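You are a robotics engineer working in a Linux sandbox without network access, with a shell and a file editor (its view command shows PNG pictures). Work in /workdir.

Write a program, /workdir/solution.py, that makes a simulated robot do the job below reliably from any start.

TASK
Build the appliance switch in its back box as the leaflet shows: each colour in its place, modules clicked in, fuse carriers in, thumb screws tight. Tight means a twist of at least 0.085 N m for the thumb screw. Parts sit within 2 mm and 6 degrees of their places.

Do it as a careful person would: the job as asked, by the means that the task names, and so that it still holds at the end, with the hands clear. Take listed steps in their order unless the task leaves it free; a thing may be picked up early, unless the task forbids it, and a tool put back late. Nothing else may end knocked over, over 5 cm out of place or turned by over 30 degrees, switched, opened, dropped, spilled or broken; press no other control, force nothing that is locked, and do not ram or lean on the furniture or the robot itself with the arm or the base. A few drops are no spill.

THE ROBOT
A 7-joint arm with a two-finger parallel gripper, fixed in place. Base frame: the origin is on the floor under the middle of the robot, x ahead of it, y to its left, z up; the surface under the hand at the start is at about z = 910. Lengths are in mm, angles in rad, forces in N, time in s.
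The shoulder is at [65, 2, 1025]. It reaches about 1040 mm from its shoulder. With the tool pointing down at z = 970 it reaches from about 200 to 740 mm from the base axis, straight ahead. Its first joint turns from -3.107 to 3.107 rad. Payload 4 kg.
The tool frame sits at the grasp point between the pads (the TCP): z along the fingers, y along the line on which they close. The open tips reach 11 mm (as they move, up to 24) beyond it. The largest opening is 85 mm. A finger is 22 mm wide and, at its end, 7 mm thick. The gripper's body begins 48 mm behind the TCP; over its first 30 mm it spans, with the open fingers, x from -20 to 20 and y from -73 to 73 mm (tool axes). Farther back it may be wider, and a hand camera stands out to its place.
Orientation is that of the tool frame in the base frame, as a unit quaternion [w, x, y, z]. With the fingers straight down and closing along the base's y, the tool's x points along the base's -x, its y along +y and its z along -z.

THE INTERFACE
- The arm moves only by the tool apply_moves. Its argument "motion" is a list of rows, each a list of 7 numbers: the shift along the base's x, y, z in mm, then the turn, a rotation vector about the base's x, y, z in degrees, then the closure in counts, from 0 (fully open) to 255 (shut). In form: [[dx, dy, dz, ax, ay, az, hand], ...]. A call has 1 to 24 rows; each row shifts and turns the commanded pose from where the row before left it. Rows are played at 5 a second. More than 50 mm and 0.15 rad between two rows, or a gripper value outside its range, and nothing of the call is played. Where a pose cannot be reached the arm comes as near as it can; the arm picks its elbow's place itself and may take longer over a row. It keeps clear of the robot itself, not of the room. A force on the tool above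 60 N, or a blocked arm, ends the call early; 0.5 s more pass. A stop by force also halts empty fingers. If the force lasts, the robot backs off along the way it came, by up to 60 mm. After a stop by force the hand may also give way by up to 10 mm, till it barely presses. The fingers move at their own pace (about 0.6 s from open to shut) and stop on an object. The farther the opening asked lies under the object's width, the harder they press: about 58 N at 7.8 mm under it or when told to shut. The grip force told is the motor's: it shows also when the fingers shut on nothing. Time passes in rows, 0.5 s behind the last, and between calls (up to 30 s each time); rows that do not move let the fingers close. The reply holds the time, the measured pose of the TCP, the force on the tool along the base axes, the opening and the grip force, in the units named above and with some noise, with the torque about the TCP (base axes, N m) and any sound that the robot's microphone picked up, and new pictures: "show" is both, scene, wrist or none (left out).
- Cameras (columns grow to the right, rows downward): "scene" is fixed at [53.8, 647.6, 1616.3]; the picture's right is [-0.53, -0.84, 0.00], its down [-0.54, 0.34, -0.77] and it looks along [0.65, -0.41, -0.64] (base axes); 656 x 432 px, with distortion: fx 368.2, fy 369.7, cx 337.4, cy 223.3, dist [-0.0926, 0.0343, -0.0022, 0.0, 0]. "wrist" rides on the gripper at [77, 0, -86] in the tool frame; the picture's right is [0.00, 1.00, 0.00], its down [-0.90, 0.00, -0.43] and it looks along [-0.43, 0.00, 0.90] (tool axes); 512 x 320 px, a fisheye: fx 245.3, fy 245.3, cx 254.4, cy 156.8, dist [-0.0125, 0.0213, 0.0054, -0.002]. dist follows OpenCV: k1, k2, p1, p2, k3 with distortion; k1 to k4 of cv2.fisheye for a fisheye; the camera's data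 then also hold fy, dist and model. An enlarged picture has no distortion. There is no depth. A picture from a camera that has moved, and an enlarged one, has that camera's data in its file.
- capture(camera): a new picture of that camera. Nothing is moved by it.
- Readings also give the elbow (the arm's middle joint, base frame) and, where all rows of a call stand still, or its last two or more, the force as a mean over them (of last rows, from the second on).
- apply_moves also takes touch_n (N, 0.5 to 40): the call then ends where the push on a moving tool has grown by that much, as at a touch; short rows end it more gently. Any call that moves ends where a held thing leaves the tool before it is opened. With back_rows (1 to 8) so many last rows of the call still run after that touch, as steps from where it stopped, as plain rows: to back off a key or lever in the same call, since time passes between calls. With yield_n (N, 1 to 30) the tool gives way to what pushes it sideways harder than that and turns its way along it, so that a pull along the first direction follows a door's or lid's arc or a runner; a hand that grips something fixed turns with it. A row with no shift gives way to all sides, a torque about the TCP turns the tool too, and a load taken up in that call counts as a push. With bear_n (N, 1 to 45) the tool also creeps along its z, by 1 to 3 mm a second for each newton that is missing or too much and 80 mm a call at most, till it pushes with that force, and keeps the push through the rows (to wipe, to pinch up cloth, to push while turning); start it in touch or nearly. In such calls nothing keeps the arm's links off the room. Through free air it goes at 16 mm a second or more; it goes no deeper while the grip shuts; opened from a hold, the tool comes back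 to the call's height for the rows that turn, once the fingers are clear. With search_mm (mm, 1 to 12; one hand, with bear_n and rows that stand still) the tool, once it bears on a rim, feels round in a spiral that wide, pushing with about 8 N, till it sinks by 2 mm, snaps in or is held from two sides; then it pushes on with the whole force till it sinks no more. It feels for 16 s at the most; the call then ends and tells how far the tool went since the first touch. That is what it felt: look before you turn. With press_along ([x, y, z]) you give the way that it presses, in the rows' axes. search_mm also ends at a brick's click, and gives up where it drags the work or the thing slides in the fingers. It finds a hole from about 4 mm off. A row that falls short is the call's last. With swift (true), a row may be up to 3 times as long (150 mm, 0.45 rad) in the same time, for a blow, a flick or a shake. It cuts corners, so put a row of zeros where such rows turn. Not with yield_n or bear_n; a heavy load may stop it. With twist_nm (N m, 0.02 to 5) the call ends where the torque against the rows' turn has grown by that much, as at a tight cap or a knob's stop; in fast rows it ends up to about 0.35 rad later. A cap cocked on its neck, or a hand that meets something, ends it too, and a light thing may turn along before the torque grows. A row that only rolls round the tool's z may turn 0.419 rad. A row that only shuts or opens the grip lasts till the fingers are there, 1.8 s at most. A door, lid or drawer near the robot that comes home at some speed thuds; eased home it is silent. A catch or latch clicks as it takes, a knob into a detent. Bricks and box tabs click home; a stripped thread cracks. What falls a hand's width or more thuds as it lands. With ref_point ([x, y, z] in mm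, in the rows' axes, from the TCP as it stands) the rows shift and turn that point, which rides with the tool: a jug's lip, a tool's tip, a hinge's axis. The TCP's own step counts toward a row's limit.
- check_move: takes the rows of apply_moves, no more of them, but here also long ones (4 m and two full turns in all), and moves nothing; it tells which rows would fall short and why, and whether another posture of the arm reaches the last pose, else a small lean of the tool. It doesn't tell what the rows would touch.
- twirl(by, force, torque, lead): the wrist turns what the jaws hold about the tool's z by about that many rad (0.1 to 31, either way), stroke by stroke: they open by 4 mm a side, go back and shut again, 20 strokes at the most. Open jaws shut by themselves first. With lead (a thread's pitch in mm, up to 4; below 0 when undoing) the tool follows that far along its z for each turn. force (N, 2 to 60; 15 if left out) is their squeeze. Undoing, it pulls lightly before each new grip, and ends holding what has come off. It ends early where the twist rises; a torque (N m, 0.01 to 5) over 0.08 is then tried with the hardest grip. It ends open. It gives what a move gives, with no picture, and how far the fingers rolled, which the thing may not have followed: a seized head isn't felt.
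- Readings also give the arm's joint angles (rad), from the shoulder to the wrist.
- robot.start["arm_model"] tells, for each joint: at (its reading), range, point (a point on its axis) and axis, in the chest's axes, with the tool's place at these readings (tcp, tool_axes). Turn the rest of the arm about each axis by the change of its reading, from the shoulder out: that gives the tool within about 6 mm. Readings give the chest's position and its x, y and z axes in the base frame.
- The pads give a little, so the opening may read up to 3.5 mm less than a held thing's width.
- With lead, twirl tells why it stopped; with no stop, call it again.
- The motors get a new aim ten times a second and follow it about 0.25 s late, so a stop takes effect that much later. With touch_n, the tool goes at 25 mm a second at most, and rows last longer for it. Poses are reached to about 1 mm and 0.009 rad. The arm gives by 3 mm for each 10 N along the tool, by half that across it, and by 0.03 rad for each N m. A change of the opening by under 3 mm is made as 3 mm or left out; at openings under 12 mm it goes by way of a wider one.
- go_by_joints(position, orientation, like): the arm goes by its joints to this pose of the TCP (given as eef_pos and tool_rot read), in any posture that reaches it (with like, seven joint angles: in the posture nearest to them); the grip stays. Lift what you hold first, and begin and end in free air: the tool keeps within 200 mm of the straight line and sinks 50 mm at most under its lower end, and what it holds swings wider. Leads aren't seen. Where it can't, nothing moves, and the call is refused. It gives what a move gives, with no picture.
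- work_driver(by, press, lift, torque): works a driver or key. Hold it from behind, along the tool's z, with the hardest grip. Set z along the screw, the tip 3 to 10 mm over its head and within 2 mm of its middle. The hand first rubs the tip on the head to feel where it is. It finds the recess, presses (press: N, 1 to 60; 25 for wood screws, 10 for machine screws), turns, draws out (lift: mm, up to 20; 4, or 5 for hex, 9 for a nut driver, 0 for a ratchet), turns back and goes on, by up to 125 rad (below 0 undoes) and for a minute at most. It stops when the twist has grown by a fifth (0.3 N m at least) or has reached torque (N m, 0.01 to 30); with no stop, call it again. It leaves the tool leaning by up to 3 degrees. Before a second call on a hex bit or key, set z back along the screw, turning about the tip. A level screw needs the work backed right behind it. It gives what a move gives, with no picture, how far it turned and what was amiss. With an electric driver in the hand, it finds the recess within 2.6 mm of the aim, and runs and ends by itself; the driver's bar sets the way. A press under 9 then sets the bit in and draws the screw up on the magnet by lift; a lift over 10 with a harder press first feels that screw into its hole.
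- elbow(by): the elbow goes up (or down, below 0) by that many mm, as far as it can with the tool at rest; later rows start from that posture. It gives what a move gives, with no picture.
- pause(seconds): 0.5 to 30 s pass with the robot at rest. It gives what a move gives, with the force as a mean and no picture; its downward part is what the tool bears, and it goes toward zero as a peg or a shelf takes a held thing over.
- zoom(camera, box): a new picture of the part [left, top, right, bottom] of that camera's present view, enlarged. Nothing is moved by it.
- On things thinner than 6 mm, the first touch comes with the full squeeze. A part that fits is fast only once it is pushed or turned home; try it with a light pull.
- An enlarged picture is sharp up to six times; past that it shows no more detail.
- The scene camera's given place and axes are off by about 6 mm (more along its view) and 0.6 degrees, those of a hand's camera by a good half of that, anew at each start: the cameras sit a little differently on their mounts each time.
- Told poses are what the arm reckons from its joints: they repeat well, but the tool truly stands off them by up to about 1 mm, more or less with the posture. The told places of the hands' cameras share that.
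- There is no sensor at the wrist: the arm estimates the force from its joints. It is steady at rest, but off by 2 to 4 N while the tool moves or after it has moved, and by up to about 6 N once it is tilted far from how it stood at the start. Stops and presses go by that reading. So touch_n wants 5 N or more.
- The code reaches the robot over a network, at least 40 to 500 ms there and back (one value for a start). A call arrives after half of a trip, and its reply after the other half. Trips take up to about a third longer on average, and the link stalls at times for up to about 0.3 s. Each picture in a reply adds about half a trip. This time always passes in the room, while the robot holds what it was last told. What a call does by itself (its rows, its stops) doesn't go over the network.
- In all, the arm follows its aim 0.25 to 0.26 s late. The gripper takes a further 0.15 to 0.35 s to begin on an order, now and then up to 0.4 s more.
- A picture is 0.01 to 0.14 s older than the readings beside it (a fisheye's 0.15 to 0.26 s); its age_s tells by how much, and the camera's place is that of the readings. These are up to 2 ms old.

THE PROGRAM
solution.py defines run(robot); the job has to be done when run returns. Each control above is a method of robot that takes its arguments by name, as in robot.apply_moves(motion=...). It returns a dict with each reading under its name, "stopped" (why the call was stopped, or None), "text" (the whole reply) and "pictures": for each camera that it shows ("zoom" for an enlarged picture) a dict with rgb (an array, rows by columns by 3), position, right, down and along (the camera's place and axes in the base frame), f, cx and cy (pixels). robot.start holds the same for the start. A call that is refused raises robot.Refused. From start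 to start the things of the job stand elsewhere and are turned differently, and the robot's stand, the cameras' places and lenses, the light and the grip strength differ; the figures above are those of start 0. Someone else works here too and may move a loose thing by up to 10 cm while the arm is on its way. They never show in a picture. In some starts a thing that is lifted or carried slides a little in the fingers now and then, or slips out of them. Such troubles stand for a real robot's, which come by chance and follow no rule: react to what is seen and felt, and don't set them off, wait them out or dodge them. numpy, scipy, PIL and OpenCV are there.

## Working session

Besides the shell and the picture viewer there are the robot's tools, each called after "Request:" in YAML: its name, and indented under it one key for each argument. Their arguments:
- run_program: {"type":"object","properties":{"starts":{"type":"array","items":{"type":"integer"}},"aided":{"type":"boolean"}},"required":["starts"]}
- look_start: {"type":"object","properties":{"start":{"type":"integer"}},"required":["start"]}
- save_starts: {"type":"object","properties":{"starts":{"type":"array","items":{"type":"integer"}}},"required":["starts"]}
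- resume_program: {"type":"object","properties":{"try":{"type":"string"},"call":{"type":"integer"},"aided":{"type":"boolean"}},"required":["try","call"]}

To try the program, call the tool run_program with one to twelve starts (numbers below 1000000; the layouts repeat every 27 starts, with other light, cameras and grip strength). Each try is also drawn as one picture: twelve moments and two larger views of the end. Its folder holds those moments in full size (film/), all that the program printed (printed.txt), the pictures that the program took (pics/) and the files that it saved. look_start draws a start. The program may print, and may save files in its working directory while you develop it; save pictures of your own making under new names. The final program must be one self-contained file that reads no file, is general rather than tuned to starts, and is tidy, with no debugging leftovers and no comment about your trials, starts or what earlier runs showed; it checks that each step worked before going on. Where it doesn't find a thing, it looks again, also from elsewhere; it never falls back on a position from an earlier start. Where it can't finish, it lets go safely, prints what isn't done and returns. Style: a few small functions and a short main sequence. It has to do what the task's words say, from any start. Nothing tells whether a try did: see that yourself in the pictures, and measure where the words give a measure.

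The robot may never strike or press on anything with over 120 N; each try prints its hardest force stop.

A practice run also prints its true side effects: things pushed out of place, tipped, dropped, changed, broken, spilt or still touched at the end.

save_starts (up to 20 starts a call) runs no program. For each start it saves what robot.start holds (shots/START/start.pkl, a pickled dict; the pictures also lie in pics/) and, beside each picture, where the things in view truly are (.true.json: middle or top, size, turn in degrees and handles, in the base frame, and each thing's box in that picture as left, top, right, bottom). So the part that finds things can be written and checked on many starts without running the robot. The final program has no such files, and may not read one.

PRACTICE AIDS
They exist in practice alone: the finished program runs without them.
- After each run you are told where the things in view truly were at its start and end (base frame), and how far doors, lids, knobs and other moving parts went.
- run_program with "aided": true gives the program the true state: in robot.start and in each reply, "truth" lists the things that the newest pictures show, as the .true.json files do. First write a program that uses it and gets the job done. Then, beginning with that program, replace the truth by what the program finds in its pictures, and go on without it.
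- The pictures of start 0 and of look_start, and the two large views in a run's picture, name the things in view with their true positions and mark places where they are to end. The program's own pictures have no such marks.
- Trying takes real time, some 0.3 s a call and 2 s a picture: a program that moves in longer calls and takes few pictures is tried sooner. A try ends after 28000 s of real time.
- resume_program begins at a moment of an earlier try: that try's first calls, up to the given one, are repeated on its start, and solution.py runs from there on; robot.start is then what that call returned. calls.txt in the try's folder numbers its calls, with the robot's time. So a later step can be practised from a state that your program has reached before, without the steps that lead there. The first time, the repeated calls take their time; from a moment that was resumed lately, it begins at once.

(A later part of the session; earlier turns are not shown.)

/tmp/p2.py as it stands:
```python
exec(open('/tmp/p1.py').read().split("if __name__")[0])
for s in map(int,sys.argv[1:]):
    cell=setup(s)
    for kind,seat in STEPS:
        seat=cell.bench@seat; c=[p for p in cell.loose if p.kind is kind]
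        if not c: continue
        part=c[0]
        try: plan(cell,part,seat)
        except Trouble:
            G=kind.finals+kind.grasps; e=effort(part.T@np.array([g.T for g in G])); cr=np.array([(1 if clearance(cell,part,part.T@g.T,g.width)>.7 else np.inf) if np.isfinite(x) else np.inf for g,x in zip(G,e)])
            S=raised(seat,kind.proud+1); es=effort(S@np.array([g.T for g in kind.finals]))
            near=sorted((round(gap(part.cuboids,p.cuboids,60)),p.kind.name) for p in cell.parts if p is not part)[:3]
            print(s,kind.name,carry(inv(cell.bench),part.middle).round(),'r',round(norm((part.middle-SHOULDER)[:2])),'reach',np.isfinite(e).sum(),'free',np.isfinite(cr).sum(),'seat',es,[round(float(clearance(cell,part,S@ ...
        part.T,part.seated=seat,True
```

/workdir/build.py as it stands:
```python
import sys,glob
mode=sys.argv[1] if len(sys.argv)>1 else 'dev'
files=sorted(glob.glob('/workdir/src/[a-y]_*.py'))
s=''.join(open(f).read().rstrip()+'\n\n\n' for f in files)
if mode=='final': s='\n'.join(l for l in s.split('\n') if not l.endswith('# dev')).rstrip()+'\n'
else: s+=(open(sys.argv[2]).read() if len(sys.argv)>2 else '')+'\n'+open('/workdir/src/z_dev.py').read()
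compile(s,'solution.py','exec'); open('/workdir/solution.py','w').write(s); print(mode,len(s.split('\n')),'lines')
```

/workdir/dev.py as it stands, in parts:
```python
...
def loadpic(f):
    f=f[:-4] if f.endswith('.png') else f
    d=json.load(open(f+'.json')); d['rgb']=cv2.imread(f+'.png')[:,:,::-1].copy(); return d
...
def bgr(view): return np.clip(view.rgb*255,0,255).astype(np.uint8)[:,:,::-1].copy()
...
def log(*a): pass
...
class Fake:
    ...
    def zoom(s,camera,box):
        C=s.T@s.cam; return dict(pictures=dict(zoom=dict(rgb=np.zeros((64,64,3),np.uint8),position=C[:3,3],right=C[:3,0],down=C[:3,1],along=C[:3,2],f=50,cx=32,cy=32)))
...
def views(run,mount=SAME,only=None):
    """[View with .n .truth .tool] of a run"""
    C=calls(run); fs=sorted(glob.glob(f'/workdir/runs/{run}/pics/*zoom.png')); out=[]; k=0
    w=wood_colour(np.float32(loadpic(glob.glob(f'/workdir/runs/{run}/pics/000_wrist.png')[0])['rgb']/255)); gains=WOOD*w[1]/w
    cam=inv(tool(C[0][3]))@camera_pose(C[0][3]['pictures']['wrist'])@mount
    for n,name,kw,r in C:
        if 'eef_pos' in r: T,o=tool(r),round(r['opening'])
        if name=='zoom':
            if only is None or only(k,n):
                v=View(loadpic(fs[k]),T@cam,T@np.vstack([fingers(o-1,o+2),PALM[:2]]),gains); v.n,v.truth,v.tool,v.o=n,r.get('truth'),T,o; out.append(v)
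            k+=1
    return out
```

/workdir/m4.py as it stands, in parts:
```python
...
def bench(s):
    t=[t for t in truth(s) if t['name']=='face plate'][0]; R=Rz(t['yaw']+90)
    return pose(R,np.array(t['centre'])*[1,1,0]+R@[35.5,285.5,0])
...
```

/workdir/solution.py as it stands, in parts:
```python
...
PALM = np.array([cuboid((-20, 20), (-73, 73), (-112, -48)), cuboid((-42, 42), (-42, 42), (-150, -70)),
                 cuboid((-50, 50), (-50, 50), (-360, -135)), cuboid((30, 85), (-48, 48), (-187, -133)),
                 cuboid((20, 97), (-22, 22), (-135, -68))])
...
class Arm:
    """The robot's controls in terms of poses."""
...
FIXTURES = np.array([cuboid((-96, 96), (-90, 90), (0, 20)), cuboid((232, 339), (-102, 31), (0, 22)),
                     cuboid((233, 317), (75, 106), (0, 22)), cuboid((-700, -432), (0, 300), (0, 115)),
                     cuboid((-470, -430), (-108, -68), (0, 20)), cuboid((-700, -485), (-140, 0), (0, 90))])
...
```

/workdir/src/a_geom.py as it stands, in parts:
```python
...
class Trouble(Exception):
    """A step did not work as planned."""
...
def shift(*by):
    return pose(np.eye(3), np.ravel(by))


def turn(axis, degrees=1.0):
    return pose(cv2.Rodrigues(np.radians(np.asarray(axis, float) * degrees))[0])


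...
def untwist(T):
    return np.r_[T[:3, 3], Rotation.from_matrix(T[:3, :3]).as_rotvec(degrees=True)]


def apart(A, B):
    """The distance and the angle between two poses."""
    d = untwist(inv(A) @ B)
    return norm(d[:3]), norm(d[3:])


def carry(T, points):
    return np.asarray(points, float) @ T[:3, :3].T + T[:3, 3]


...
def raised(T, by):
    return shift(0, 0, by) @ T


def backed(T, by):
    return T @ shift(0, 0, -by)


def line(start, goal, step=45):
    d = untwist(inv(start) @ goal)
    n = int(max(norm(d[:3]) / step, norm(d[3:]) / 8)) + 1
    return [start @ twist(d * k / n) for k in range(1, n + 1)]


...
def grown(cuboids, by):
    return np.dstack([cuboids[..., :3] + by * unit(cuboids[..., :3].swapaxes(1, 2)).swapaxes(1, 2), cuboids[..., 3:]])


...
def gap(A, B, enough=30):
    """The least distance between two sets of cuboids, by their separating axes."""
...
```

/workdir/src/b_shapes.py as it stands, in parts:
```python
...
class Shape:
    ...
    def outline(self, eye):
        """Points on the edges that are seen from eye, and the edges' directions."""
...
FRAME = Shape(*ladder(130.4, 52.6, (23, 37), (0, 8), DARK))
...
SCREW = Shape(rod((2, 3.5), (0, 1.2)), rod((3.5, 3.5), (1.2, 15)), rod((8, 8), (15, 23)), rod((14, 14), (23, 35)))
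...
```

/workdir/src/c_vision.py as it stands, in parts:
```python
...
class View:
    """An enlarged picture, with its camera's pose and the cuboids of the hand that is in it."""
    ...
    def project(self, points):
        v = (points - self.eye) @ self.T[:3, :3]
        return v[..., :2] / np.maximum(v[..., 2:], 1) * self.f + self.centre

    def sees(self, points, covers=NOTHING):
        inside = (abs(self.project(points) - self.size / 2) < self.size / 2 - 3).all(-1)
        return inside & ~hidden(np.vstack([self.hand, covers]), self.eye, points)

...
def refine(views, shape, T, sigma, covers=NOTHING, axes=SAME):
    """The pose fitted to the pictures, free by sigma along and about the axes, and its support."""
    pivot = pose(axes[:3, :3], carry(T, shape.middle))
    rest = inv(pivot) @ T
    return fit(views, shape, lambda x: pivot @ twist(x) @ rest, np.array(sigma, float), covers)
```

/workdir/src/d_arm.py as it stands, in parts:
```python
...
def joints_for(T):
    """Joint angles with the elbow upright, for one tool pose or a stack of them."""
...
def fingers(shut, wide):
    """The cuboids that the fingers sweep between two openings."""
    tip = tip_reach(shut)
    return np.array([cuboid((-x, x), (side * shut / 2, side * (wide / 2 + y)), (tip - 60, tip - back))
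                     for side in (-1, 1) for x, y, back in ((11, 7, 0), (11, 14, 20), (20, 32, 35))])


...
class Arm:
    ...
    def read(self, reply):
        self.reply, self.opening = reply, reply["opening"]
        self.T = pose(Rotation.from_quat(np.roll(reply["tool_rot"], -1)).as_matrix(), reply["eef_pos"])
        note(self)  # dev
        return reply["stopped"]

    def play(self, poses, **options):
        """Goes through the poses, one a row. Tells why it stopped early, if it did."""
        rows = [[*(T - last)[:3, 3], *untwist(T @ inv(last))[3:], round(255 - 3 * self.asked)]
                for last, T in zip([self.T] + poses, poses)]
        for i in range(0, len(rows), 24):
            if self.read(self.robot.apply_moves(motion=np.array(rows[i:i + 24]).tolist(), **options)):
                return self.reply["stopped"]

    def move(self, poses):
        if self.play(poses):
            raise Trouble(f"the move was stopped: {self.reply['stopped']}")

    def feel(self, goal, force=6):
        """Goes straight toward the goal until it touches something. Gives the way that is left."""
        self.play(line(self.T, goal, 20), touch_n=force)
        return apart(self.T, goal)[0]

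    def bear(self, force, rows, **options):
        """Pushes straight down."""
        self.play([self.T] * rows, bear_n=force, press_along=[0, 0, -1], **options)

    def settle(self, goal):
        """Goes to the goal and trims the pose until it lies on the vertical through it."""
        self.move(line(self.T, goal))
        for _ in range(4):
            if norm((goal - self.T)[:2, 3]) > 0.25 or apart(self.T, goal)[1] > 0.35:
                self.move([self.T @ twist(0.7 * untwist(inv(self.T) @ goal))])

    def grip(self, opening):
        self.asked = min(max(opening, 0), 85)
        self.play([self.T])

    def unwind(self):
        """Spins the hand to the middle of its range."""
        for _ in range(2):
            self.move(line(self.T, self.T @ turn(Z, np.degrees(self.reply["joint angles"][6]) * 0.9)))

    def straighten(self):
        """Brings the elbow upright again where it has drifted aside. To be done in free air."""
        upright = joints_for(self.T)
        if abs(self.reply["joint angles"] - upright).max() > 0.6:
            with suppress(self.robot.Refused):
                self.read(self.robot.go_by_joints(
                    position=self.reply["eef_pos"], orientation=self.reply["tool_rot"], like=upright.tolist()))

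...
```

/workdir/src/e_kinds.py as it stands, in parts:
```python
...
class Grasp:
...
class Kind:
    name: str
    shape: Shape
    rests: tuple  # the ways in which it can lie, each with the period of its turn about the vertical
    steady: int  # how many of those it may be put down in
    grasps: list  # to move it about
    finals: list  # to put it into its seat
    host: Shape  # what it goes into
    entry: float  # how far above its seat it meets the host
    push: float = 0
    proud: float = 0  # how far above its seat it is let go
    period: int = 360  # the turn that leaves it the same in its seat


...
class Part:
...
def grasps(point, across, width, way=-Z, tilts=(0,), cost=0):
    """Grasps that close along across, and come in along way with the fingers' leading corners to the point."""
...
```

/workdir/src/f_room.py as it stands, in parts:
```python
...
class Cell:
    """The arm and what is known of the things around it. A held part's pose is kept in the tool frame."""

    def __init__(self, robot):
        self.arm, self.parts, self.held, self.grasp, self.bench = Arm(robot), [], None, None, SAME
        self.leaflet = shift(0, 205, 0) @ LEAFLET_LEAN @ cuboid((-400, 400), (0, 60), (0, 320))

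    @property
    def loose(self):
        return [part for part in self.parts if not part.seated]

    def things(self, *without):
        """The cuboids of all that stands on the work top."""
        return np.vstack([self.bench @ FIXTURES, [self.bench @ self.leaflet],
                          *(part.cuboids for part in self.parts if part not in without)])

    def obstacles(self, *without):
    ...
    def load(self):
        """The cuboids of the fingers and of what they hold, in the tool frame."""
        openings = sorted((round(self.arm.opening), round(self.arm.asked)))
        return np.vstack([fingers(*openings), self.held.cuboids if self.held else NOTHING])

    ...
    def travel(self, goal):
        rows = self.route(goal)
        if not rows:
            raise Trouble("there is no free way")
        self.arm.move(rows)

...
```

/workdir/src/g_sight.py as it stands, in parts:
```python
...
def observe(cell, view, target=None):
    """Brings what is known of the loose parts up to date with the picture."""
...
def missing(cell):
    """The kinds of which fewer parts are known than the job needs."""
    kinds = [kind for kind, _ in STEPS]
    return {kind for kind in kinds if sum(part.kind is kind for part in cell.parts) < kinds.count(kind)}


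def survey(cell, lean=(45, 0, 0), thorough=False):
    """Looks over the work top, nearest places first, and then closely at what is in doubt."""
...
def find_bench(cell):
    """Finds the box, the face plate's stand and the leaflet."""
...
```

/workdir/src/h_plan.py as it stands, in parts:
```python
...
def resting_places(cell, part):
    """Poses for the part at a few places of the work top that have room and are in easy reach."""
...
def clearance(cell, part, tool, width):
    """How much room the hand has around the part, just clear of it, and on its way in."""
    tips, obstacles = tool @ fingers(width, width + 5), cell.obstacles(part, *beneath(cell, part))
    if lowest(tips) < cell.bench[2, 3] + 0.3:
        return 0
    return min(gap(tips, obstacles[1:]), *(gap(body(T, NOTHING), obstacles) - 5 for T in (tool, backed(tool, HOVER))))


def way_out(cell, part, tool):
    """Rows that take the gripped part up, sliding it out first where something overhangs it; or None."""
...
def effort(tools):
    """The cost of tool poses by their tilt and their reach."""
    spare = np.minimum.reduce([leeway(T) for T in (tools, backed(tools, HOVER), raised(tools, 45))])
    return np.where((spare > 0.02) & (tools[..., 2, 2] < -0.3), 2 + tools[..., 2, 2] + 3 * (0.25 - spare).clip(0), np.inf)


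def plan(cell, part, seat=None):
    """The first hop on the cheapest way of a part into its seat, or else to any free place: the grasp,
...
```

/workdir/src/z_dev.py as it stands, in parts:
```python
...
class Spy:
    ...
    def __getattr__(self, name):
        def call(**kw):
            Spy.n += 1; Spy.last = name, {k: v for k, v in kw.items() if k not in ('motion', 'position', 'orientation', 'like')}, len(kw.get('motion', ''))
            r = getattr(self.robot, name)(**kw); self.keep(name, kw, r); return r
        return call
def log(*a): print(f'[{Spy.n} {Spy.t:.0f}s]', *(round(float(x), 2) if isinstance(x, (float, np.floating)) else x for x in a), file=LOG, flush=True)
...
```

View /workdir/v/a.png

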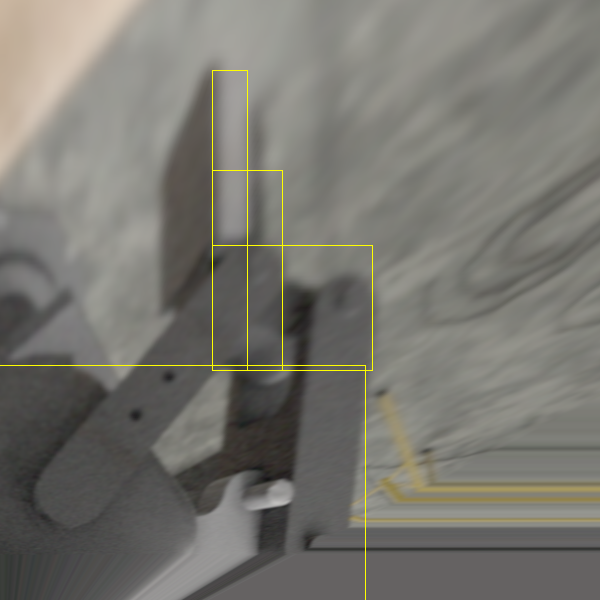

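```bash
cd /workdir; python3 - <<'E'
s=open('src/d_arm.py').read()
s=s.replace("((11, 7, 0), (11, 14, 20), (20, 32, 35))","((11, 7, 0), (11, 10, 8), (20, 14, 34), (13, 33, 41))")
open('src/d_arm.py','w').write(s)
E
cat > src/i_work.py <<'E'
# ---------------------------------------------------------------- handling

def opening_for(cell, part, tool, width):
    """An opening that clears the part, as widely as the things around allow."""
    return width + np.clip(2 * clearance(cell, part, tool, width), 5, 13)


def approach(cell, part, grasp):
    """Hovers at the grasp and looks. Tells whether the part is still as it was taken to be."""
    arm, before, kind = cell.arm, part.T, part.kind
    arm.asked = grasp.width + 13
    cell.travel(backed(part.T @ grasp.T, HOVER))
    observe(cell, arm.view(part.middle, kind.shape.radius + 35), part)
    if part not in cell.parts or part.kind is not kind:
        raise Trouble(f"the {kind.name} is not where it was")
    moved, turned = apart(before, part.T)
    return moved < 6 and turned < 12 and clearance(cell, part, part.T @ grasp.T, grasp.width) > 0.3


def take(cell, part, grasp):
    """Grips the part from the hover pose, and lifts it."""
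    arm, tool = cell.arm, part.T @ grasp.T
    rows = way_out(cell, part, tool)
    if not rows:
        raise Trouble("something lies over it")
    arm.asked = opening_for(cell, part, tool, grasp.width)
    arm.settle(backed(tool, HOVER - 25))
    left = arm.feel(tool, 7)
    log('take', part.kind.name, grasp.width, 'left', left, untwist(inv(tool) @ arm.T))  # dev
    if left < (9 if part.kind is SCREWS else 3):
        arm.grip(grasp.width - 9)
    if abs(arm.opening - grasp.width) > 2.5 or arm.asked > grasp.width:
        retreat(arm, grasp.width + 9)
        raise Trouble(f"the {part.kind.name} could not be gripped")
    part.T = shift((inv(arm.T) @ tool)[:3, 3] * (1, 0, 1)) @ inv(grasp.T)
    cell.held, cell.grasp = part, grasp
    cell.parts.remove(part)
    arm.move(rows)
    check_grip(cell)


def check_grip(cell):
    if cell.held and cell.arm.opening < max(cell.grasp.width - 4, 1.5):
        name, cell.held = cell.held.kind.name, None
        raise Trouble(f"the {name} slipped out of the fingers")


def retreat(arm, opening):
    arm.grip(opening)
    arm.move(line(arm.T, backed(arm.T, HOVER), 20))


def release(cell, T):
    """Lets go of the held part, which comes to lie at T, and backs off."""
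    part, cell.held = cell.held, None
    part.T = T
    cell.parts.append(part)
    retreat(cell.arm, opening_for(cell, part, cell.arm.T, cell.grasp.width))


def put_down(cell, T):
    arm, tool = cell.arm, T @ inv(cell.held.T)
    cell.travel(raised(tool, 30))
    left = arm.feel(raised(tool, -4))
    if left > 8:
        left = arm.feel(raised(tool, -4), 9)
    log('put down', cell.held.kind.name, left - 4, untwist(inv(cell.bench) @ T))  # dev
    check_grip(cell)
    release(cell, T)


def aim(cell, seat):
    """Fits the held part and its host to one picture. Gives the seat as it shows there."""
    arm, part = cell.arm, cell.held
    host = min((p for p in cell.parts if p.seated and p.kind.shape is part.kind.host),
               key=lambda p: norm(p.middle - seat[:3, 3]))
    held = Part(part.kind, arm.T @ part.T)
    view = arm.view((held.middle + raised(seat, part.kind.entry)[:3, 3]) / 2, part.kind.shape.radius + 25)
    for scale in (1, 3):
        T, support = refine([view], part.kind.shape, held.T, (1.2 * scale, 0.2, 0.8 * scale, 0.3, 1.5 * scale, 0.3), axes=arm.T)
        log('in hand', untwist(inv(arm.T) @ T @ inv(held.T) @ arm.T @ shift(carry(part.T, part.kind.shape.middle)))
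            - np.r_[carry(part.T, part.kind.shape.middle), 0, 0, 0], support)  # dev
        if support > 0.45:
            break
    else:
        raise Trouble(f"the {part.kind.name} has turned in the fingers")
    part.T, covers = inv(arm.T) @ T, np.vstack([cell.things(host)[len(FIXTURES):], T @ part.kind.shape.cuboids])
    T, support = refine([view], host.kind.shape, host.T, (0.8, 0.8, 0.4, 0.1, 0.1, 0.4), grown(covers, -0.3), cell.bench)
    log('host', untwist(inv(seat) @ T @ inv(host.T) @ seat), support)  # dev
    return T @ inv(host.T) @ seat if support > 0.3 else seat


def insert(cell, seat):
    """Puts the held part into its seat, pushes it home, lets go and looks whether it stays."""
    arm, part, kind = cell.arm, cell.held, cell.held.kind
    cell.travel(raised(seat, kind.entry + 20) @ inv(part.T))
    check_grip(cell)
    tool = aim(cell, seat) @ inv(part.T)

    def height():
        check_grip(cell)
        return arm.T[2, 3] - tool[2, 3]

    arm.settle(raised(tool, kind.entry + 3))
    arm.feel(raised(tool, -2))
    log('touch', height(), untwist(inv(tool) @ arm.T))  # dev
    if kind.push and height() > 1.5:
        arm.bear(12, 5)
        log('bore', height())  # dev
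    if height() > kind.entry - 2.5:
        arm.bear(10, 8, search_mm=4)
        log('searched', height(), untwist(inv(tool) @ arm.T))  # dev
    if kind.push and height() < kind.entry - 2.5:
        arm.bear(kind.push, 12)
        log('pushed', height(), untwist(inv(tool) @ arm.T))  # dev
    arm.bear(2, 5)
    if height() > kind.proud + 2.5:
        raise Trouble(f"the {kind.name} does not go in")
    release(cell, seat)
    part.seated = True
    if kind is SCREWS:
        tighten(cell, part)
    view = arm.view(part.middle, kind.shape.radius + 25)
    T, support = refine([view], kind.shape, seat, (0.7, 0.7, 2, 0.5, 0.5, 0.5), grown(cell.things(part), -0.3))  # dev
    log('seated', kind.name, untwist(inv(seat) @ T), support)  # dev


def tighten(cell, screw):
    """Turns a thumb screw that stands in its hole until it is tight at two tries in a row."""
    arm, stops = cell.arm, 0
    tools = [screw.T @ turn(Z, angle) @ grasps(32 * Z, Y, 14)[0].T for angle in range(0, 360, 30)]
    tool = min(tools, key=lambda T: abs(joints_for(T)[6]))
    arm.asked = 26
    cell.travel(backed(tool, 40))
    view = arm.view(screw.middle, 40)
    T, support = refine([view], SCREW, raised(screw.T, 5), (1, 1, 1, 2, 2, 0.01), grown(cell.things(screw), -0.3))
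    log('screw stands', untwist(inv(screw.T) @ T), support)  # dev
    arm.settle(backed(tool, 15))
    if arm.feel(tool, 7) > 2:
        raise Trouble("the fingers do not get round the thumb screw")
    for _ in range(8):
        stopped = arm.read(arm.robot.twirl(by=12.5, force=15, torque=0.13, lead=0.8))
        stops = stops + 1 if stopped and "twist" in stopped else 0
        log('twirled', stops, arm.T[2, 3] - tool[2, 3])  # dev
        if stops == 2:
            break
    arm.asked = arm.opening
    arm.move(line(arm.T, raised(arm.T, HOVER), 20))
    arm.unwind()
    arm.straighten()
    if stops < 2:
        raise Trouble("the thumb screw does not get tight")


def move_part(cell, part, seat=None):
    """Brings a part into its seat, or else to a free place, with as many new grips as that takes."""
    for _ in range(7):
        grasp, T, last = plan(cell, part, seat)
        if not approach(cell, part, grasp):
            continue
        for screw in cell.loose:
            if part.kind is FRAMES and screw.kind is SCREWS and gap(screw.cuboids, part.cuboids) < 2:
                move_part(cell, screw)
                break
        else:
            take(cell, part, grasp)
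            if last and seat is not None:
                return insert(cell, raised(T, -part.kind.proud - 1))
            put_down(cell, T)
            if last:
                return
    raise Trouble(f"the {part.kind.name} does not stay as it is put")


def recover(cell, attempt):
    """Gets clear, lays down what is held, and looks for what is missing."""
    arm = cell.arm
    arm.play(line(arm.T, raised(arm.T, max(0, cell.bench[2, 3] + 150 - arm.T[2, 3])), 15))
    with suppress(Trouble):
        check_grip(cell)
    if cell.held:
        lay_down(cell)
    arm.straighten()
    arm.asked = 85
    survey(cell, (45, 0, (0, 60, -60)[attempt % 3]))


def lay_down(cell):
    places = np.array(resting_places(cell, cell.held))
    tools = places @ inv(cell.held.T)
    for k in effort(tools).argsort():
        if clearance(cell, cell.held, tools[k], cell.grasp.width) > 2 and np.isfinite(effort(tools[k])):
            return put_down(cell, places[k])
    raise Trouble("there is no place to lay it down")


def fit_part(cell, kind, seat):
    """Does one step of the leaflet, and tries again where something goes wrong."""
    for attempt in range(8):
        try:
            if attempt:
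                recover(cell, attempt - 1)
            parts = [p for p in cell.loose if p.kind is kind] or [p for p in cell.loose if p.kind is MODULES and kind.host is FRAME]
            if not parts:
                raise Trouble(f"no {kind.name} was found")
            parts.sort(key=lambda part: norm(part.middle - seat[:3, 3]))
            return move_part(cell, parts[attempt // 2 % len(parts)], seat)
        except Trouble as trouble:
            last = trouble
            log('TROUBLE', trouble)  # dev
    raise last
E
cat > src/j_main.py <<'E'
# ---------------------------------------------------------------- the job

def run(robot):
    cell, steps = Cell(robot), list(STEPS)
    try:
        find_bench(cell)
        survey(cell, thorough=True)
        while steps:
            fit_part(cell, steps[0][0], cell.bench @ steps[0][1])
            steps.pop(0)
    except Trouble as trouble:
        print(f"Stopped, as {trouble}. Not fitted:", ", ".join(kind.name for kind, _ in steps))
    cell.arm.play(line(cell.arm.T, raised(cell.arm.T, 60)))
E
cat >> src/z_dev.py <<'E'
def show(cell, p):
    s = f"{p.kind.name} {carry(inv(cell.bench), p.middle).round(1)} up {p.T[2,:3].round(1)} m {getattr(p,'match',0):.2f} s {getattr(p,'support',0):.2f} {getattr(p,'share','')}"
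    T = [t for t in Spy.truth if p.kind.name.split()[-1] in t['name']]
    if T:
        t = min(T, key=lambda t: norm(t['centre'] - p.middle)); s += f" | {t['name'][:6]} err {(p.middle - t['centre']).round(1)}"
    return s
E
cat >> dev.py <<'E'
def show(cell,p): return f"{p.kind.name} {carry(inv(cell.bench), p.middle).round(1)} m {getattr(p,'match',0):.2f} s {getattr(p,'support',0):.2f}"
E
(python3 /tmp/p2.py 0 1 2 3 4 5 6 > /tmp/o1 2>&1 &  python3 /tmp/p2.py 7 8 9 10 11 12 13 > /tmp/o2 2>&1; wait); cat /tmp/o1 /tmp/o2 | cut -c1-300; python3 build.py dev
```

```text
4 fuse carrier [-330.  240.   12.] r 856 reach 10 free 0 seat [1. 1.] [4.0, 4.0] places 120 [(60, 'back box'), (60, 'blue switch'), (60, 'face plate')]
12 green switch [-428.  -41.   13.] r 679 reach 30 free 0 seat [1. 1.] [4.0, 4.0] places 120 [(60, 'back box'), (60, 'blue switch'), (60, 'face plate')]
dev 1229 lines
```

```bash
cd /workdir; python3 - <<'E'
s=open('src/h_plan.py').read()
s=s.replace("obstacles) - 5 for T","obstacles) - 2 for T")
open('src/h_plan.py','w').write(s)
s=open('src/f_room.py').read()
s=s.replace("""    @property
    def loose""","""        globals()['CELL'] = self  # dev

    @property
    def loose""").replace("(0, 320))\n\n        globals","(0, 320))\n        globals")
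open('src/f_room.py','w').write(s)
s=open('src/z_dev.py').read()
s=s.replace("""            r = getattr(self.robot, name)(**kw)""","""            dump()
            r = getattr(self.robot, name)(**kw)""")
s+='''STATES = open('states.pkl', 'wb')
def dump():
    c = globals().get('CELL'); f = lambda p: (p.kind.name, p.T, p.seated, p.sure)
    if c and Spy.last[0] == 'zoom':
        pickle.dump((Spy.n, dict(parts=[f(p) for p in c.parts], held=c.held and f(c.held), grasp=c.grasp and (c.grasp.T, c.grasp.width, c.grasp.cost), bench=c.bench, leaflet=c.leaflet,
                    camera=c.arm.camera, gains=c.arm.gains, T=c.arm.T, opening=c.arm.opening, asked=c.arm.asked, lens={k: (v if k != 'rgb' else v[..., :1] * 0) for k, v in c.arm.lens.items()} if Spy.n < 12 else None)), STATES); STATES.flush()
'''
open('src/z_dev.py','w').write(s)
E
cat >> dev.py <<'E'
KINDS={k.name:k for k in [k for k,_ in STEPS]+[MODULES,BOXES]}
_st={}
def states(run):
    if run not in _st:
        f=open(f'/workdir/runs/{run}/states.pkl','rb'); out={}
        while True:
            try: n,d=pickle.load(f); out[n]=d
            except Exception: break
        _st[run]=out
    return _st[run]
def restore(run,n):
    """(cell, view) as they stood at zoom call n (before the picture was used)"""
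    S=states(run); d=S[n]; fs=sorted(glob.glob(f'/workdir/runs/{run}/pics/*zoom.png')); k=sorted(S).index(n)
    c=Cell.__new__(Cell); a=c.arm=Arm.__new__(Arm); P=lambda t: Part(KINDS[t[0]],*t[1:])
    c.parts=[P(t) for t in d['parts']]; c.held=d['held'] and P(d['held']); c.grasp=d['grasp'] and Grasp(*d['grasp']); c.bench,c.leaflet=d['bench'],d['leaflet']
    for key in ('camera','gains','T','opening','asked'): setattr(a,key,d[key])
    o=round(a.opening); v=View(loadpic(fs[k]),a.T@a.camera,a.T@np.vstack([fingers(o-1,o+2),PALM[:2]]),a.gains); a.view=lambda *x:v
    return c,v
def overlay(c,v,scale=1,text=''):
    im=cv2.resize(bgr(v),None,fx=scale,fy=scale)
    for p in c.parts+([Part(c.held.kind,c.arm.T@c.held.T)] if c.held else []):
        if (p.middle-v.eye)@v.T[:3,2]>40 and abs(v.project(p.middle)-256).max()<400:
            pts=carry(p.T,p.kind.shape.outline(carry(inv(p.T),v.eye))[0]); pts=pts[v.sees(pts,grown(c.things(p),-.3))]
            for u in (v.project(pts)+.5)*scale-.5: cv2.circle(im,(int(u[0]*16),int(u[1]*16)),8,(255,255,0) if p.seated else (0,255,0),-1,cv2.LINE_AA,4)
    cv2.putText(im,str(text),(3,16),0,.55,(0,255,255),1); return im
E
cp /tmp/p1.py /tmp/p2.py .; python3 build.py dev
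```

```text
dev 1237 lines
```

Request:
run_program:
  starts: [2]
  aided: true

```text
start 2: the program ran to its end; ended at 1257 s after 581 calls; force stops 0; side effects: none; picture: runs/016_start2/film.png
truly, at the start (base frame, mm): grid frame middle [500.0, 11.0, 914.0], turned 4.0 degrees; grid frame middle [673.0, -40.0, 914.0], turned 16.0 degrees; fuse carrier middle [412.0, 157.0, 922.0], turned 146.0 degrees; fuse carrier middle [407.0, 357.0, 922.0], turned -146.0 degrees; fuse carrier middle [448.0, 462.0, 922.0], turned 90.0 degrees; fuse carrier middle [640.0, 128.0, 922.0], turned -110.0 degrees; face plate middle [493.0, -135.0, 936.0], turned -90.0 degrees; red switch module middle [603.0, 509.0, 923.0], turned -80.0 degrees; fuse module middle [669.0, 336.0, 923.0], turned 106.0 degrees; blue switch module middle [425.0, 258.0, 923.0], turned 44.0 degrees; fuse module middle [645.0, 242.0, 923.0], turned -121.0 degrees; green switch module middle [511.0, 491.0, 923.0], turned 60.0 degrees; fuse module middle [518.0, 415.0, 923.0], turned -75.0 degrees; yellow switch module middle [521.0, 323.0, 923.0], turned -152.0 degrees; fuse module middle [596.0, 325.0, 923.0], turned 15.0 degrees; thumb screw middle [397.0, -105.0, 917.0], turned 95.0 degrees
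truly, at the end (base frame, mm): fuse carrier middle [412.0, 157.0, 922.0], turned 146.0 degrees; fuse carrier middle [407.0, 357.0, 922.0], turned -146.0 degrees; fuse carrier middle [448.0, 462.0, 922.0], turned 90.0 degrees; fuse carrier middle [640.0, 128.0, 922.0], turned -110.0 degrees; face plate middle [529.0, 149.0, 964.0], turned -90.0 degrees; red switch module middle [560.0, 192.0, 958.0], turned -90.0 degrees; fuse module middle [498.0, 164.0, 956.0], turned -90.0 degrees; blue switch module middle [560.0, 136.0, 958.0], turned -90.0 degrees; fuse module middle [560.0, 108.0, 956.0], turned -90.0 degrees; green switch module middle [498.0, 192.0, 958.0], turned -90.0 degrees; fuse module middle [498.0, 108.0, 956.0], turned -90.0 degrees; yellow switch module middle [498.0, 136.0, 958.0], turned -90.0 degrees; fuse module middle [560.0, 164.0, 956.0], turned -90.0 degrees; thumb screw middle [528.0, 210.0, 970.0], turned 99.0 degrees; thumb screw middle [692.0, 121.0, 917.0], turned -66.0 degrees; leaflet middle [838.0, 272.0, 1043.0], turned -90.0 degrees
Stopped, as there is no free way. Not fitted: thumb screw, fuse carrier, fuse carrier, fuse carrier, fuse carrier
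```

```bash
cd /workdir
grep -v "\]    \." runs/016_start2/log.txt | grep -v -E "seen|  new" | cut -c1-190 | head -150
```

```text
[5 15s] lookout 0 [529.5  149.75 910.     0.     0.   -90.  ] 0.65
[7 18s] lookout -40 [ 212.1  -433.03  910.     -0.     -0.   -130.  ] 0.51
[9 23s] lookout 40 [535.83 135.93 910.     0.     0.   -80.  ] 0.44
[9 23s] leaflet [-129.08  215.2     0.08   -0.05    0.37    0.02] 0.92
[11 27s] calib [-0.61 -1.92  1.39 -0.18  0.09 -0.  ] 0.78
[13 31s] calib [ 0.83 -0.37  1.6   0.19  0.15 -0.1 ] 0.67
[15 36s] calib [-0.41 -1.69  1.73 -0.27  0.09 -0.19] 0.72
[17 42s] calib [ 0.2  -2.1   2.41  0.29  0.12 -0.15] 0.66
[19 45s] calib [-0.12 -2.76  1.61 -0.18 -0.21 -0.29] 0.71
[19 45s] mount [ 0.47  0.9   1.27  0.28  0.09 -0.06  0.28 -1.35  0.59  0.   -0.   -0.05] [0.78 0.6  0.99 1.35 0.47]
[23 60s]   gone thumb screw [123.2  -4.   12.6] up [ 0.   0.9 -0.3] m 0.27 s 0.34  | thumb  err [127.1 131.3   6.1]
[23 60s]   gone thumb screw [129.7 -30.9  12.6] up [ 0.   0.9 -0.3] m 0.29 s 0.35  | thumb  err [100.1 124.8   6.2]
[23 60s]   gone thumb screw [153.3 179.3   7. ] up [-0.  1. -0.] m 0.38 s 0.31  | thumb  err [310.4 101.    0.6]
[41 98s]   gone thumb screw [173.7 142.9  12.6] up [ 0.   0.9 -0.3] m 0.16 s 0.00  | thumb  err [273.9  80.7   6.2]
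[47 109s] plan grid frame [(0, 0, 1.2), (1, 0, 1.4)] 4
[55 124s] take grid frame 61 left 0.77 [ 0.7  -0.13 -0.28  0.15  0.1   0.16]
[59 131s] in hand [ 0.23 -0.11 -0.07  0.17  0.04 -0.13] 0.87
[59 131s] host [ 0.06  0.35 -0.1  -0.02  0.    0.02] 0.68
[63 136s] touch -0.2 [ 0.29  0.12  0.2  -0.06  0.06  0.19]
[64 139s] pushed -0.5 [ 0.39  0.62  0.5  -0.06  0.41 -0.04]
[68 143s] seated grid frame [ 0.63  0.45 -0.42 -0.21 -0.02 -0.12] 0.93
[68 143s] plan grid frame [(0, 0, 1.4), (1, 0, 1.4)] 4
[68 143s] TROUBLE there is no free way
[69 145s] plan grid frame [(0, 0, 1.4), (1, 0, 1.4)] 4
[77 158s] take grid frame 61 left 0.43 [ 0.2  -0.3  -0.23  0.   -0.08 -0.18]
[81 166s] in hand [-0.17 -0.08  0.27 -0.08 -0.1   0.2 ] 0.88
[81 166s] host [-0.08  0.03 -0.01 -0.05 -0.01  0.09] 0.72
[87 172s] touch 6.73 [-0.06 -0.23 -6.73  0.27  0.06  0.01]
[88 174s] bore -0.47
[89 177s] pushed -0.87 [ 0.34 -0.52  0.87  0.27  0.41  0.12]
[93 182s] seated grid frame [-0.31  0.04 -0.16 -0.14  0.27  0.06] 0.86
[93 182s] plan red switch [(0, 39, 1.7), (77, 39, 1.3), (77, 31, 1.5), (67, 31, 2.1), (67, 1, 1.3), (1, 1, 2.3)] 552
[100 193s] take red switch 42 left 0.14 [-0.    0.11  0.1  -0.16 -0.09 -0.01]
[105 207s] put down red switch -0.59 [ 162.24  120.     12.94 -120.77   -0.05 -133.42]
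[107 210s] plan red switch [(0, 31, 1.5), (91, 31, 2.1), (91, 1, 1.3), (1, 1, 2.3)] 159
[115 221s] take red switch 42 left 0.87 [ 0.39 -0.6   0.5  -0.34 -0.12 -0.09]
[120 235s] put down red switch -0.2 [-240.    -80.     22.     -0.     -0.   -119.95]
[122 238s] plan red switch [(0, 1, 1.3), (1, 1, 2.3)] 4
[127 246s] take red switch 32 left 0.59 [ 0.56  0.02  0.19  0.1  -0.07 -0.01]
[132 258s] in hand [-0.23 -0.07  0.89 -0.01  0.22  0.02] 0.76
[132 258s] host [ 0.62  0.74 -0.17  0.    0.   -0.09] 0.85
[134 261s] touch 11.53 [ -0.74  -0.25 -11.53   0.07  -0.18  -0.12]
[135 262s] bore 6.93
[136 266s] pushed -1.07 [-0.79 -0.44  1.07  0.88 -0.18 -0.12]
[140 270s] seated red switch [-0.1   1.45 -0.24 -0.02 -0.1   0.04] 0.85
[140 270s] plan blue switch [(0, 149, 2.8), (12, 149, 2.8), (12, 30, 1.6), (94, 30, 1.6), (94, 1, 1.2), (1, 1, 2.3)] 820
[146 285s] take blue switch 39.5 left 0.37 [-0.31  0.03  0.2  -0.01 -0.11 -0.  ]
[150 296s] put down blue switch -0.29 [-161.94  -81.12   12.94   22.07  -82.21   24.38]
[152 298s] plan blue switch [(0, 30, 1.6), (94, 30, 1.6), (94, 1, 1.2), (1, 1, 2.3)] 181
[156 307s] take blue switch 42 left 0.32 [-0.05 -0.16  0.27  0.05 -0.19 -0.06]
[161 320s] put down blue switch -0.13 [160.   100.    22.    -0.    -0.   -29.95]
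[163 323s] plan blue switch [(0, 1, 1.2), (1, 1, 2.3)] 4
[172 338s] take blue switch 32 left 1.18 [ 0.19  1.16  0.07  0.26  0.08 -0.27]
[177 350s] in hand [-0.45 -0.04  0.69 -0.14 -0.21  0.08] 0.71
[177 350s] host [ 0.31  0.75 -0.03  0.    0.01 -0.02] 0.82
[179 353s] touch 13.35 [ -0.39  -0.06 -13.35   0.18  -0.04   0.09]
[180 355s] bore 7.95
[181 358s] pushed -0.85 [-0.44 -0.52  0.85  0.43 -0.12  0.01]
[185 362s] seated blue switch [ 0.15  1.47 -0.28 -0.08 -0.11 -0.03] 0.84
[185 362s] plan green switch [(0, 32, 2.0), (95, 32, 2.6), (95, 1, 1.2), (1, 1, 2.3)] 116
[192 372s] take green switch 42 left 1.1 [ 0.14  0.7  -0.83 -0.1   0.1  -0.01]
[197 387s] put down green switch -0.19 [160.   100.    22.    -0.     0.     0.05]
[199 390s] plan green switch [(0, 1, 1.2), (1, 1, 2.3)] 4
[208 405s] take green switch 32 left 0.58 [ 0.55  0.08 -0.17 -0.15 -0.11  0.03]
[213 416s] in hand [-0.54 -0.09  0.88  0.1   0.03 -0.08] 0.76
[213 416s] host [-0.44 -0.01 -0.06  0.    0.    0.09] 0.88
[215 419s] touch 14.16 [  0.42  -0.63 -14.16  -0.14  -0.05  -0.04]
[216 421s] bore 8.16
[217 424s] pushed -1.04 [ 0.43 -1.46  1.04  0.75 -0.62 -0.04]
[221 428s] seated green switch [-0.35  1.19 -0.15 -0.1  -0.16 -0.06] 0.86
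[221 428s] plan yellow switch [(0, 36, 1.2), (12, 36, 1.2), (12, 30, 1.5), (19, 30, 1.5), (19, 1, 1.2), (1, 1, 2.3)] 594
[229 442s] take yellow switch 42 left 0.56 [ 0.08  0.54  0.1   0.23 -0.05  0.07]
[233 451s] put down yellow switch -0.52 [-161.94  -41.12   12.94   22.07  -82.21   24.38]
[235 454s] plan yellow switch [(0, 30, 1.5), (19, 30, 1.5), (19, 1, 1.2), (1, 1, 2.3)] 172
[243 464s] take yellow switch 42 left 1.41 [-0.29 -0.39  1.32  0.11 -0.09  0.  ]
[246 469s] TROUBLE the move was stopped: stopped in row 5: the held thing left the tool; the commanded pose is now the measured one
[249 475s] plan yellow switch [(0, 30, 1.5), (19, 30, 1.5), (19, 1, 1.2), (1, 1, 2.3)] 187
[251 481s]   gone yellow switch [-170.2  -52.6   12.4] up [1.  0.  0.1] m -0.51 s 0.00 (0.9, 192) | yellow err [-58.3  36.7   0. ]
[251 481s] TROUBLE the yellow switch is not where it was
[255 494s] plan yellow switch [(0, 31, 2.4), (20, 31, 1.8), (20, 1, 1.2), (1, 1, 2.3)] 169
[263 508s] take yellow switch 42 left 0.46 [-0.29 -0.23 -0.28 -0.3  -0.28 -0.21]
[268 520s] put down yellow switch -0.5 [-160.    -40.     22.     -0.     -0.    -89.95]
[270 524s] plan yellow switch [(0, 1, 1.2), (1, 1, 2.3)] 4
[278 534s] take yellow switch 32 left 1.25 [ 0.95 -0.59  0.56  0.27  0.46 -0.02]
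[283 547s] in hand [1.48 0.6  0.54 0.19 4.2  0.08] 0.47
[283 547s] host [-0.12  0.71 -0.08  0.    0.01 -0.01] 0.84
[289 552s] touch 26.88 [ -2.79   0.34 -26.74  -0.07   0.39  -0.22]
[290 554s] bore 26.78
[291 559s] searched 18.98 [  1.58   0.31 -19.14  -0.46   0.96   0.04]
[292 562s] pushed 3.08 [ 0.95  0.16 -3.15  0.26  0.23 -0.07]
[293 563s] TROUBLE the yellow switch does not go in
[296 571s] put down yellow switch 2.6 [-160.    -60.     22.     -0.      0.     90.05]
[298 574s] plan yellow switch [(0, 1, 1.2), (1, 1, 2.3)] 4
[304 581s] take yellow switch 32 left 0.81 [ 0.11  0.65  0.46 -0.06 -0.08 -0.15]
[308 589s] in hand [-0.16 -0.06  0.63  0.07 -0.14 -0.03] 0.69
[308 589s] host [ 0.26  1.08  0.05  0.    0.04 -0.02] 0.86
[314 595s] touch 14.63 [ -0.26  -0.08 -14.63  -0.09  -0.1   -0.26]
[315 597s] bore 13.73
[316 600s] pushed -0.57 [-0.08 -0.2   0.57  0.56 -0.26 -0.26]
[320 605s] seated yellow switch [-0.02  1.58 -0.17 -0.03 -0.09  0.04] 0.84
[320 605s] plan fuse module [(0, 37, 2.4), (2, 37, 1.2), (2, 30, 1.5), (19, 30, 1.5), (19, 1, 1.2), (1, 1, 2.3)] 683
[320 605s] TROUBLE there is no free way
[321 608s] plan fuse module [(0, 37, 2.4), (2, 37, 1.2), (2, 30, 1.5), (19, 30, 1.5), (19, 1, 1.2), (1, 1, 2.3)] 683
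[321 608s] TROUBLE there is no free way
[322 611s] plan fuse module [(0, 32, 1.5), (91, 32, 2.1), (91, 1, 1.2), (1, 1, 2.3)] 127
[331 628s] take fuse module 42 left 1.12 [-0.78  0.71 -0.37  0.16 -0.17  0.01]
[336 642s] put down fuse module -0.32 [-160.     40.     22.     -0.     -0.   -119.95]
[338 645s] plan fuse module [(0, 1, 1.2), (1, 1, 2.3)] 4
[345 658s] take fuse module 32 left 0.84 [ 0.04 -0.29  0.79 -0.11  0.04  0.45]
[350 670s] in hand [-0.34 -0.07  0.33  0.08  0.01 -0.1 ] 0.78
[350 670s] host [ 0.31  0.68 -0.13 -0.   -0.01  0.06] 0.75
[355 676s] touch 14.04 [ -0.33  -0.17 -14.04   0.08   0.01   0.08]
[356 678s] bore 7.74
[357 681s] pushed -0.76 [-0.13 -0.49  0.76  0.72 -0.48  0.08]
[361 685s] seated fuse module [ 0.12  1.49 -0.02 -0.12  0.07  0.02] 0.88
[361 685s] plan fuse module [(0, 37, 2.4), (85, 37, 1.2), (85, 30, 1.5), (91, 30, 1.5), (91, 1, 1.2), (1, 1, 2.3)] 676
[361 685s] TROUBLE there is no free way
[362 688s] plan fuse module [(0, 37, 2.4), (85, 37, 1.2), (85, 30, 1.5), (91, 30, 1.5), (91, 1, 1.2), (1, 1, 2.3)] 676
[369 704s] take fuse module 42 left 0.27 [-0.09 -0.2   0.16  0.12  0.25 -0.42]
[373 714s] put down fuse module -0.6 [-161.99   36.55   12.94   43.85  -75.87   48.44]
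[375 717s] plan fuse module [(0, 30, 1.5), (91, 30, 1.5), (91, 1, 1.2), (1, 1, 2.3)] 173
[381 729s] take fuse module 42 left 0.64 [-0.38 -0.4   0.33 -0.47 -0.17  0.03]
[385 740s] put down fuse module 0.2 [-160.     40.     22.     -0.     -0.   -119.95]
[387 743s] plan fuse module [(0, 1, 1.2), (1, 1, 2.3)] 4
[392 754s] take fuse module 32 left 0.91 [ 0.13 -0.33  0.84  0.16  0.18 -0.4 ]
[397 767s] in hand [ 0.18 -0.09  0.35  0.1   0.27 -0.07] 0.82
[397 767s] host [ 0.02  0.78 -0.13 -0.   -0.01 -0.02] 0.9
[403 773s] touch 11.57 [ -0.12  -0.51 -11.57   0.02   0.18   0.02]
[404 775s] bore 6.87
[405 778s] pushed -0.43 [ 0.13 -0.63  0.43  0.59 -0.39 -0.14]
[409 782s] seated fuse module [ 0.05  1.29 -0.37 -0.06  0.19 -0.  ] 0.97
[409 782s] plan fuse module [(0, 30, 1.9), (91, 30, 1.5), (91, 1, 1.2), (1, 1, 2.3)] 151
[418 802s] take fuse module 42 left 0.43 [ 0.39  0.01  0.18 -0.24 -0.29 -0.14]
[422 811s] put down fuse module -0.71 [-160.     40.     22.     -0.     -0.   -119.95]
[424 814s] plan fuse module [(0, 1, 1.2), (1, 1, 2.3)] 4
[430 827s] take fuse module 32 left 1.44 [ 0.4   0.28  1.35  0.02  0.12 -0.29]
[435 839s] in hand [-0.22 -0.04  0.53 -0.07  0.03  0.09] 0.82
[435 839s] host [ 0.08  0.83 -0.12  0.    0.    0.  ] 0.79
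[441 845s] touch 12.99 [ -0.12  -0.   -12.99   0.17   0.11   0.12]
[442 847s] bore 7.69
[443 850s] pushed -0.31 [-0.02 -0.58  0.31  0.41 -0.13  0.21]
[447 855s] seated fuse module [ 0.06  1.32 -0.19 -0.1   0.14 -0.13] 0.9
[447 855s] plan fuse module [(0, 36, 1.2), (12, 36, 1.2), (12, 30, 1.5), (68, 30, 1.5), (68, 1, 1.2), (1, 1, 2.3)] 684
[456 871s] take fuse module 42 left 0.64 [-0.53 -0.2  -0.29  0.26  0.03 -0.28]
[460 878s] put down fuse module -0.49 [-163.45  -61.99   12.94   22.07  -82.21   24.38]
[462 881s] plan fuse module [(0, 30, 1.5), (116, 30, 1.5), (116, 1, 1.2), (1, 1, 2.3)] 164
[470 891s] take fuse module 42 left 1.22 [-1.2   0.01  0.22 -0.02  0.04  0.03]
[475 904s] put down fuse module 0.39 [-200.      0.     22.     -0.     -0.    -89.95]
[477 906s] plan fuse module [(0, 1, 1.2), (1, 1, 2.3)] 4
[486 921s] take fuse module 32 left 0.77 [-0.61  0.19 -0.43 -0.08  0.35  0.33]
```

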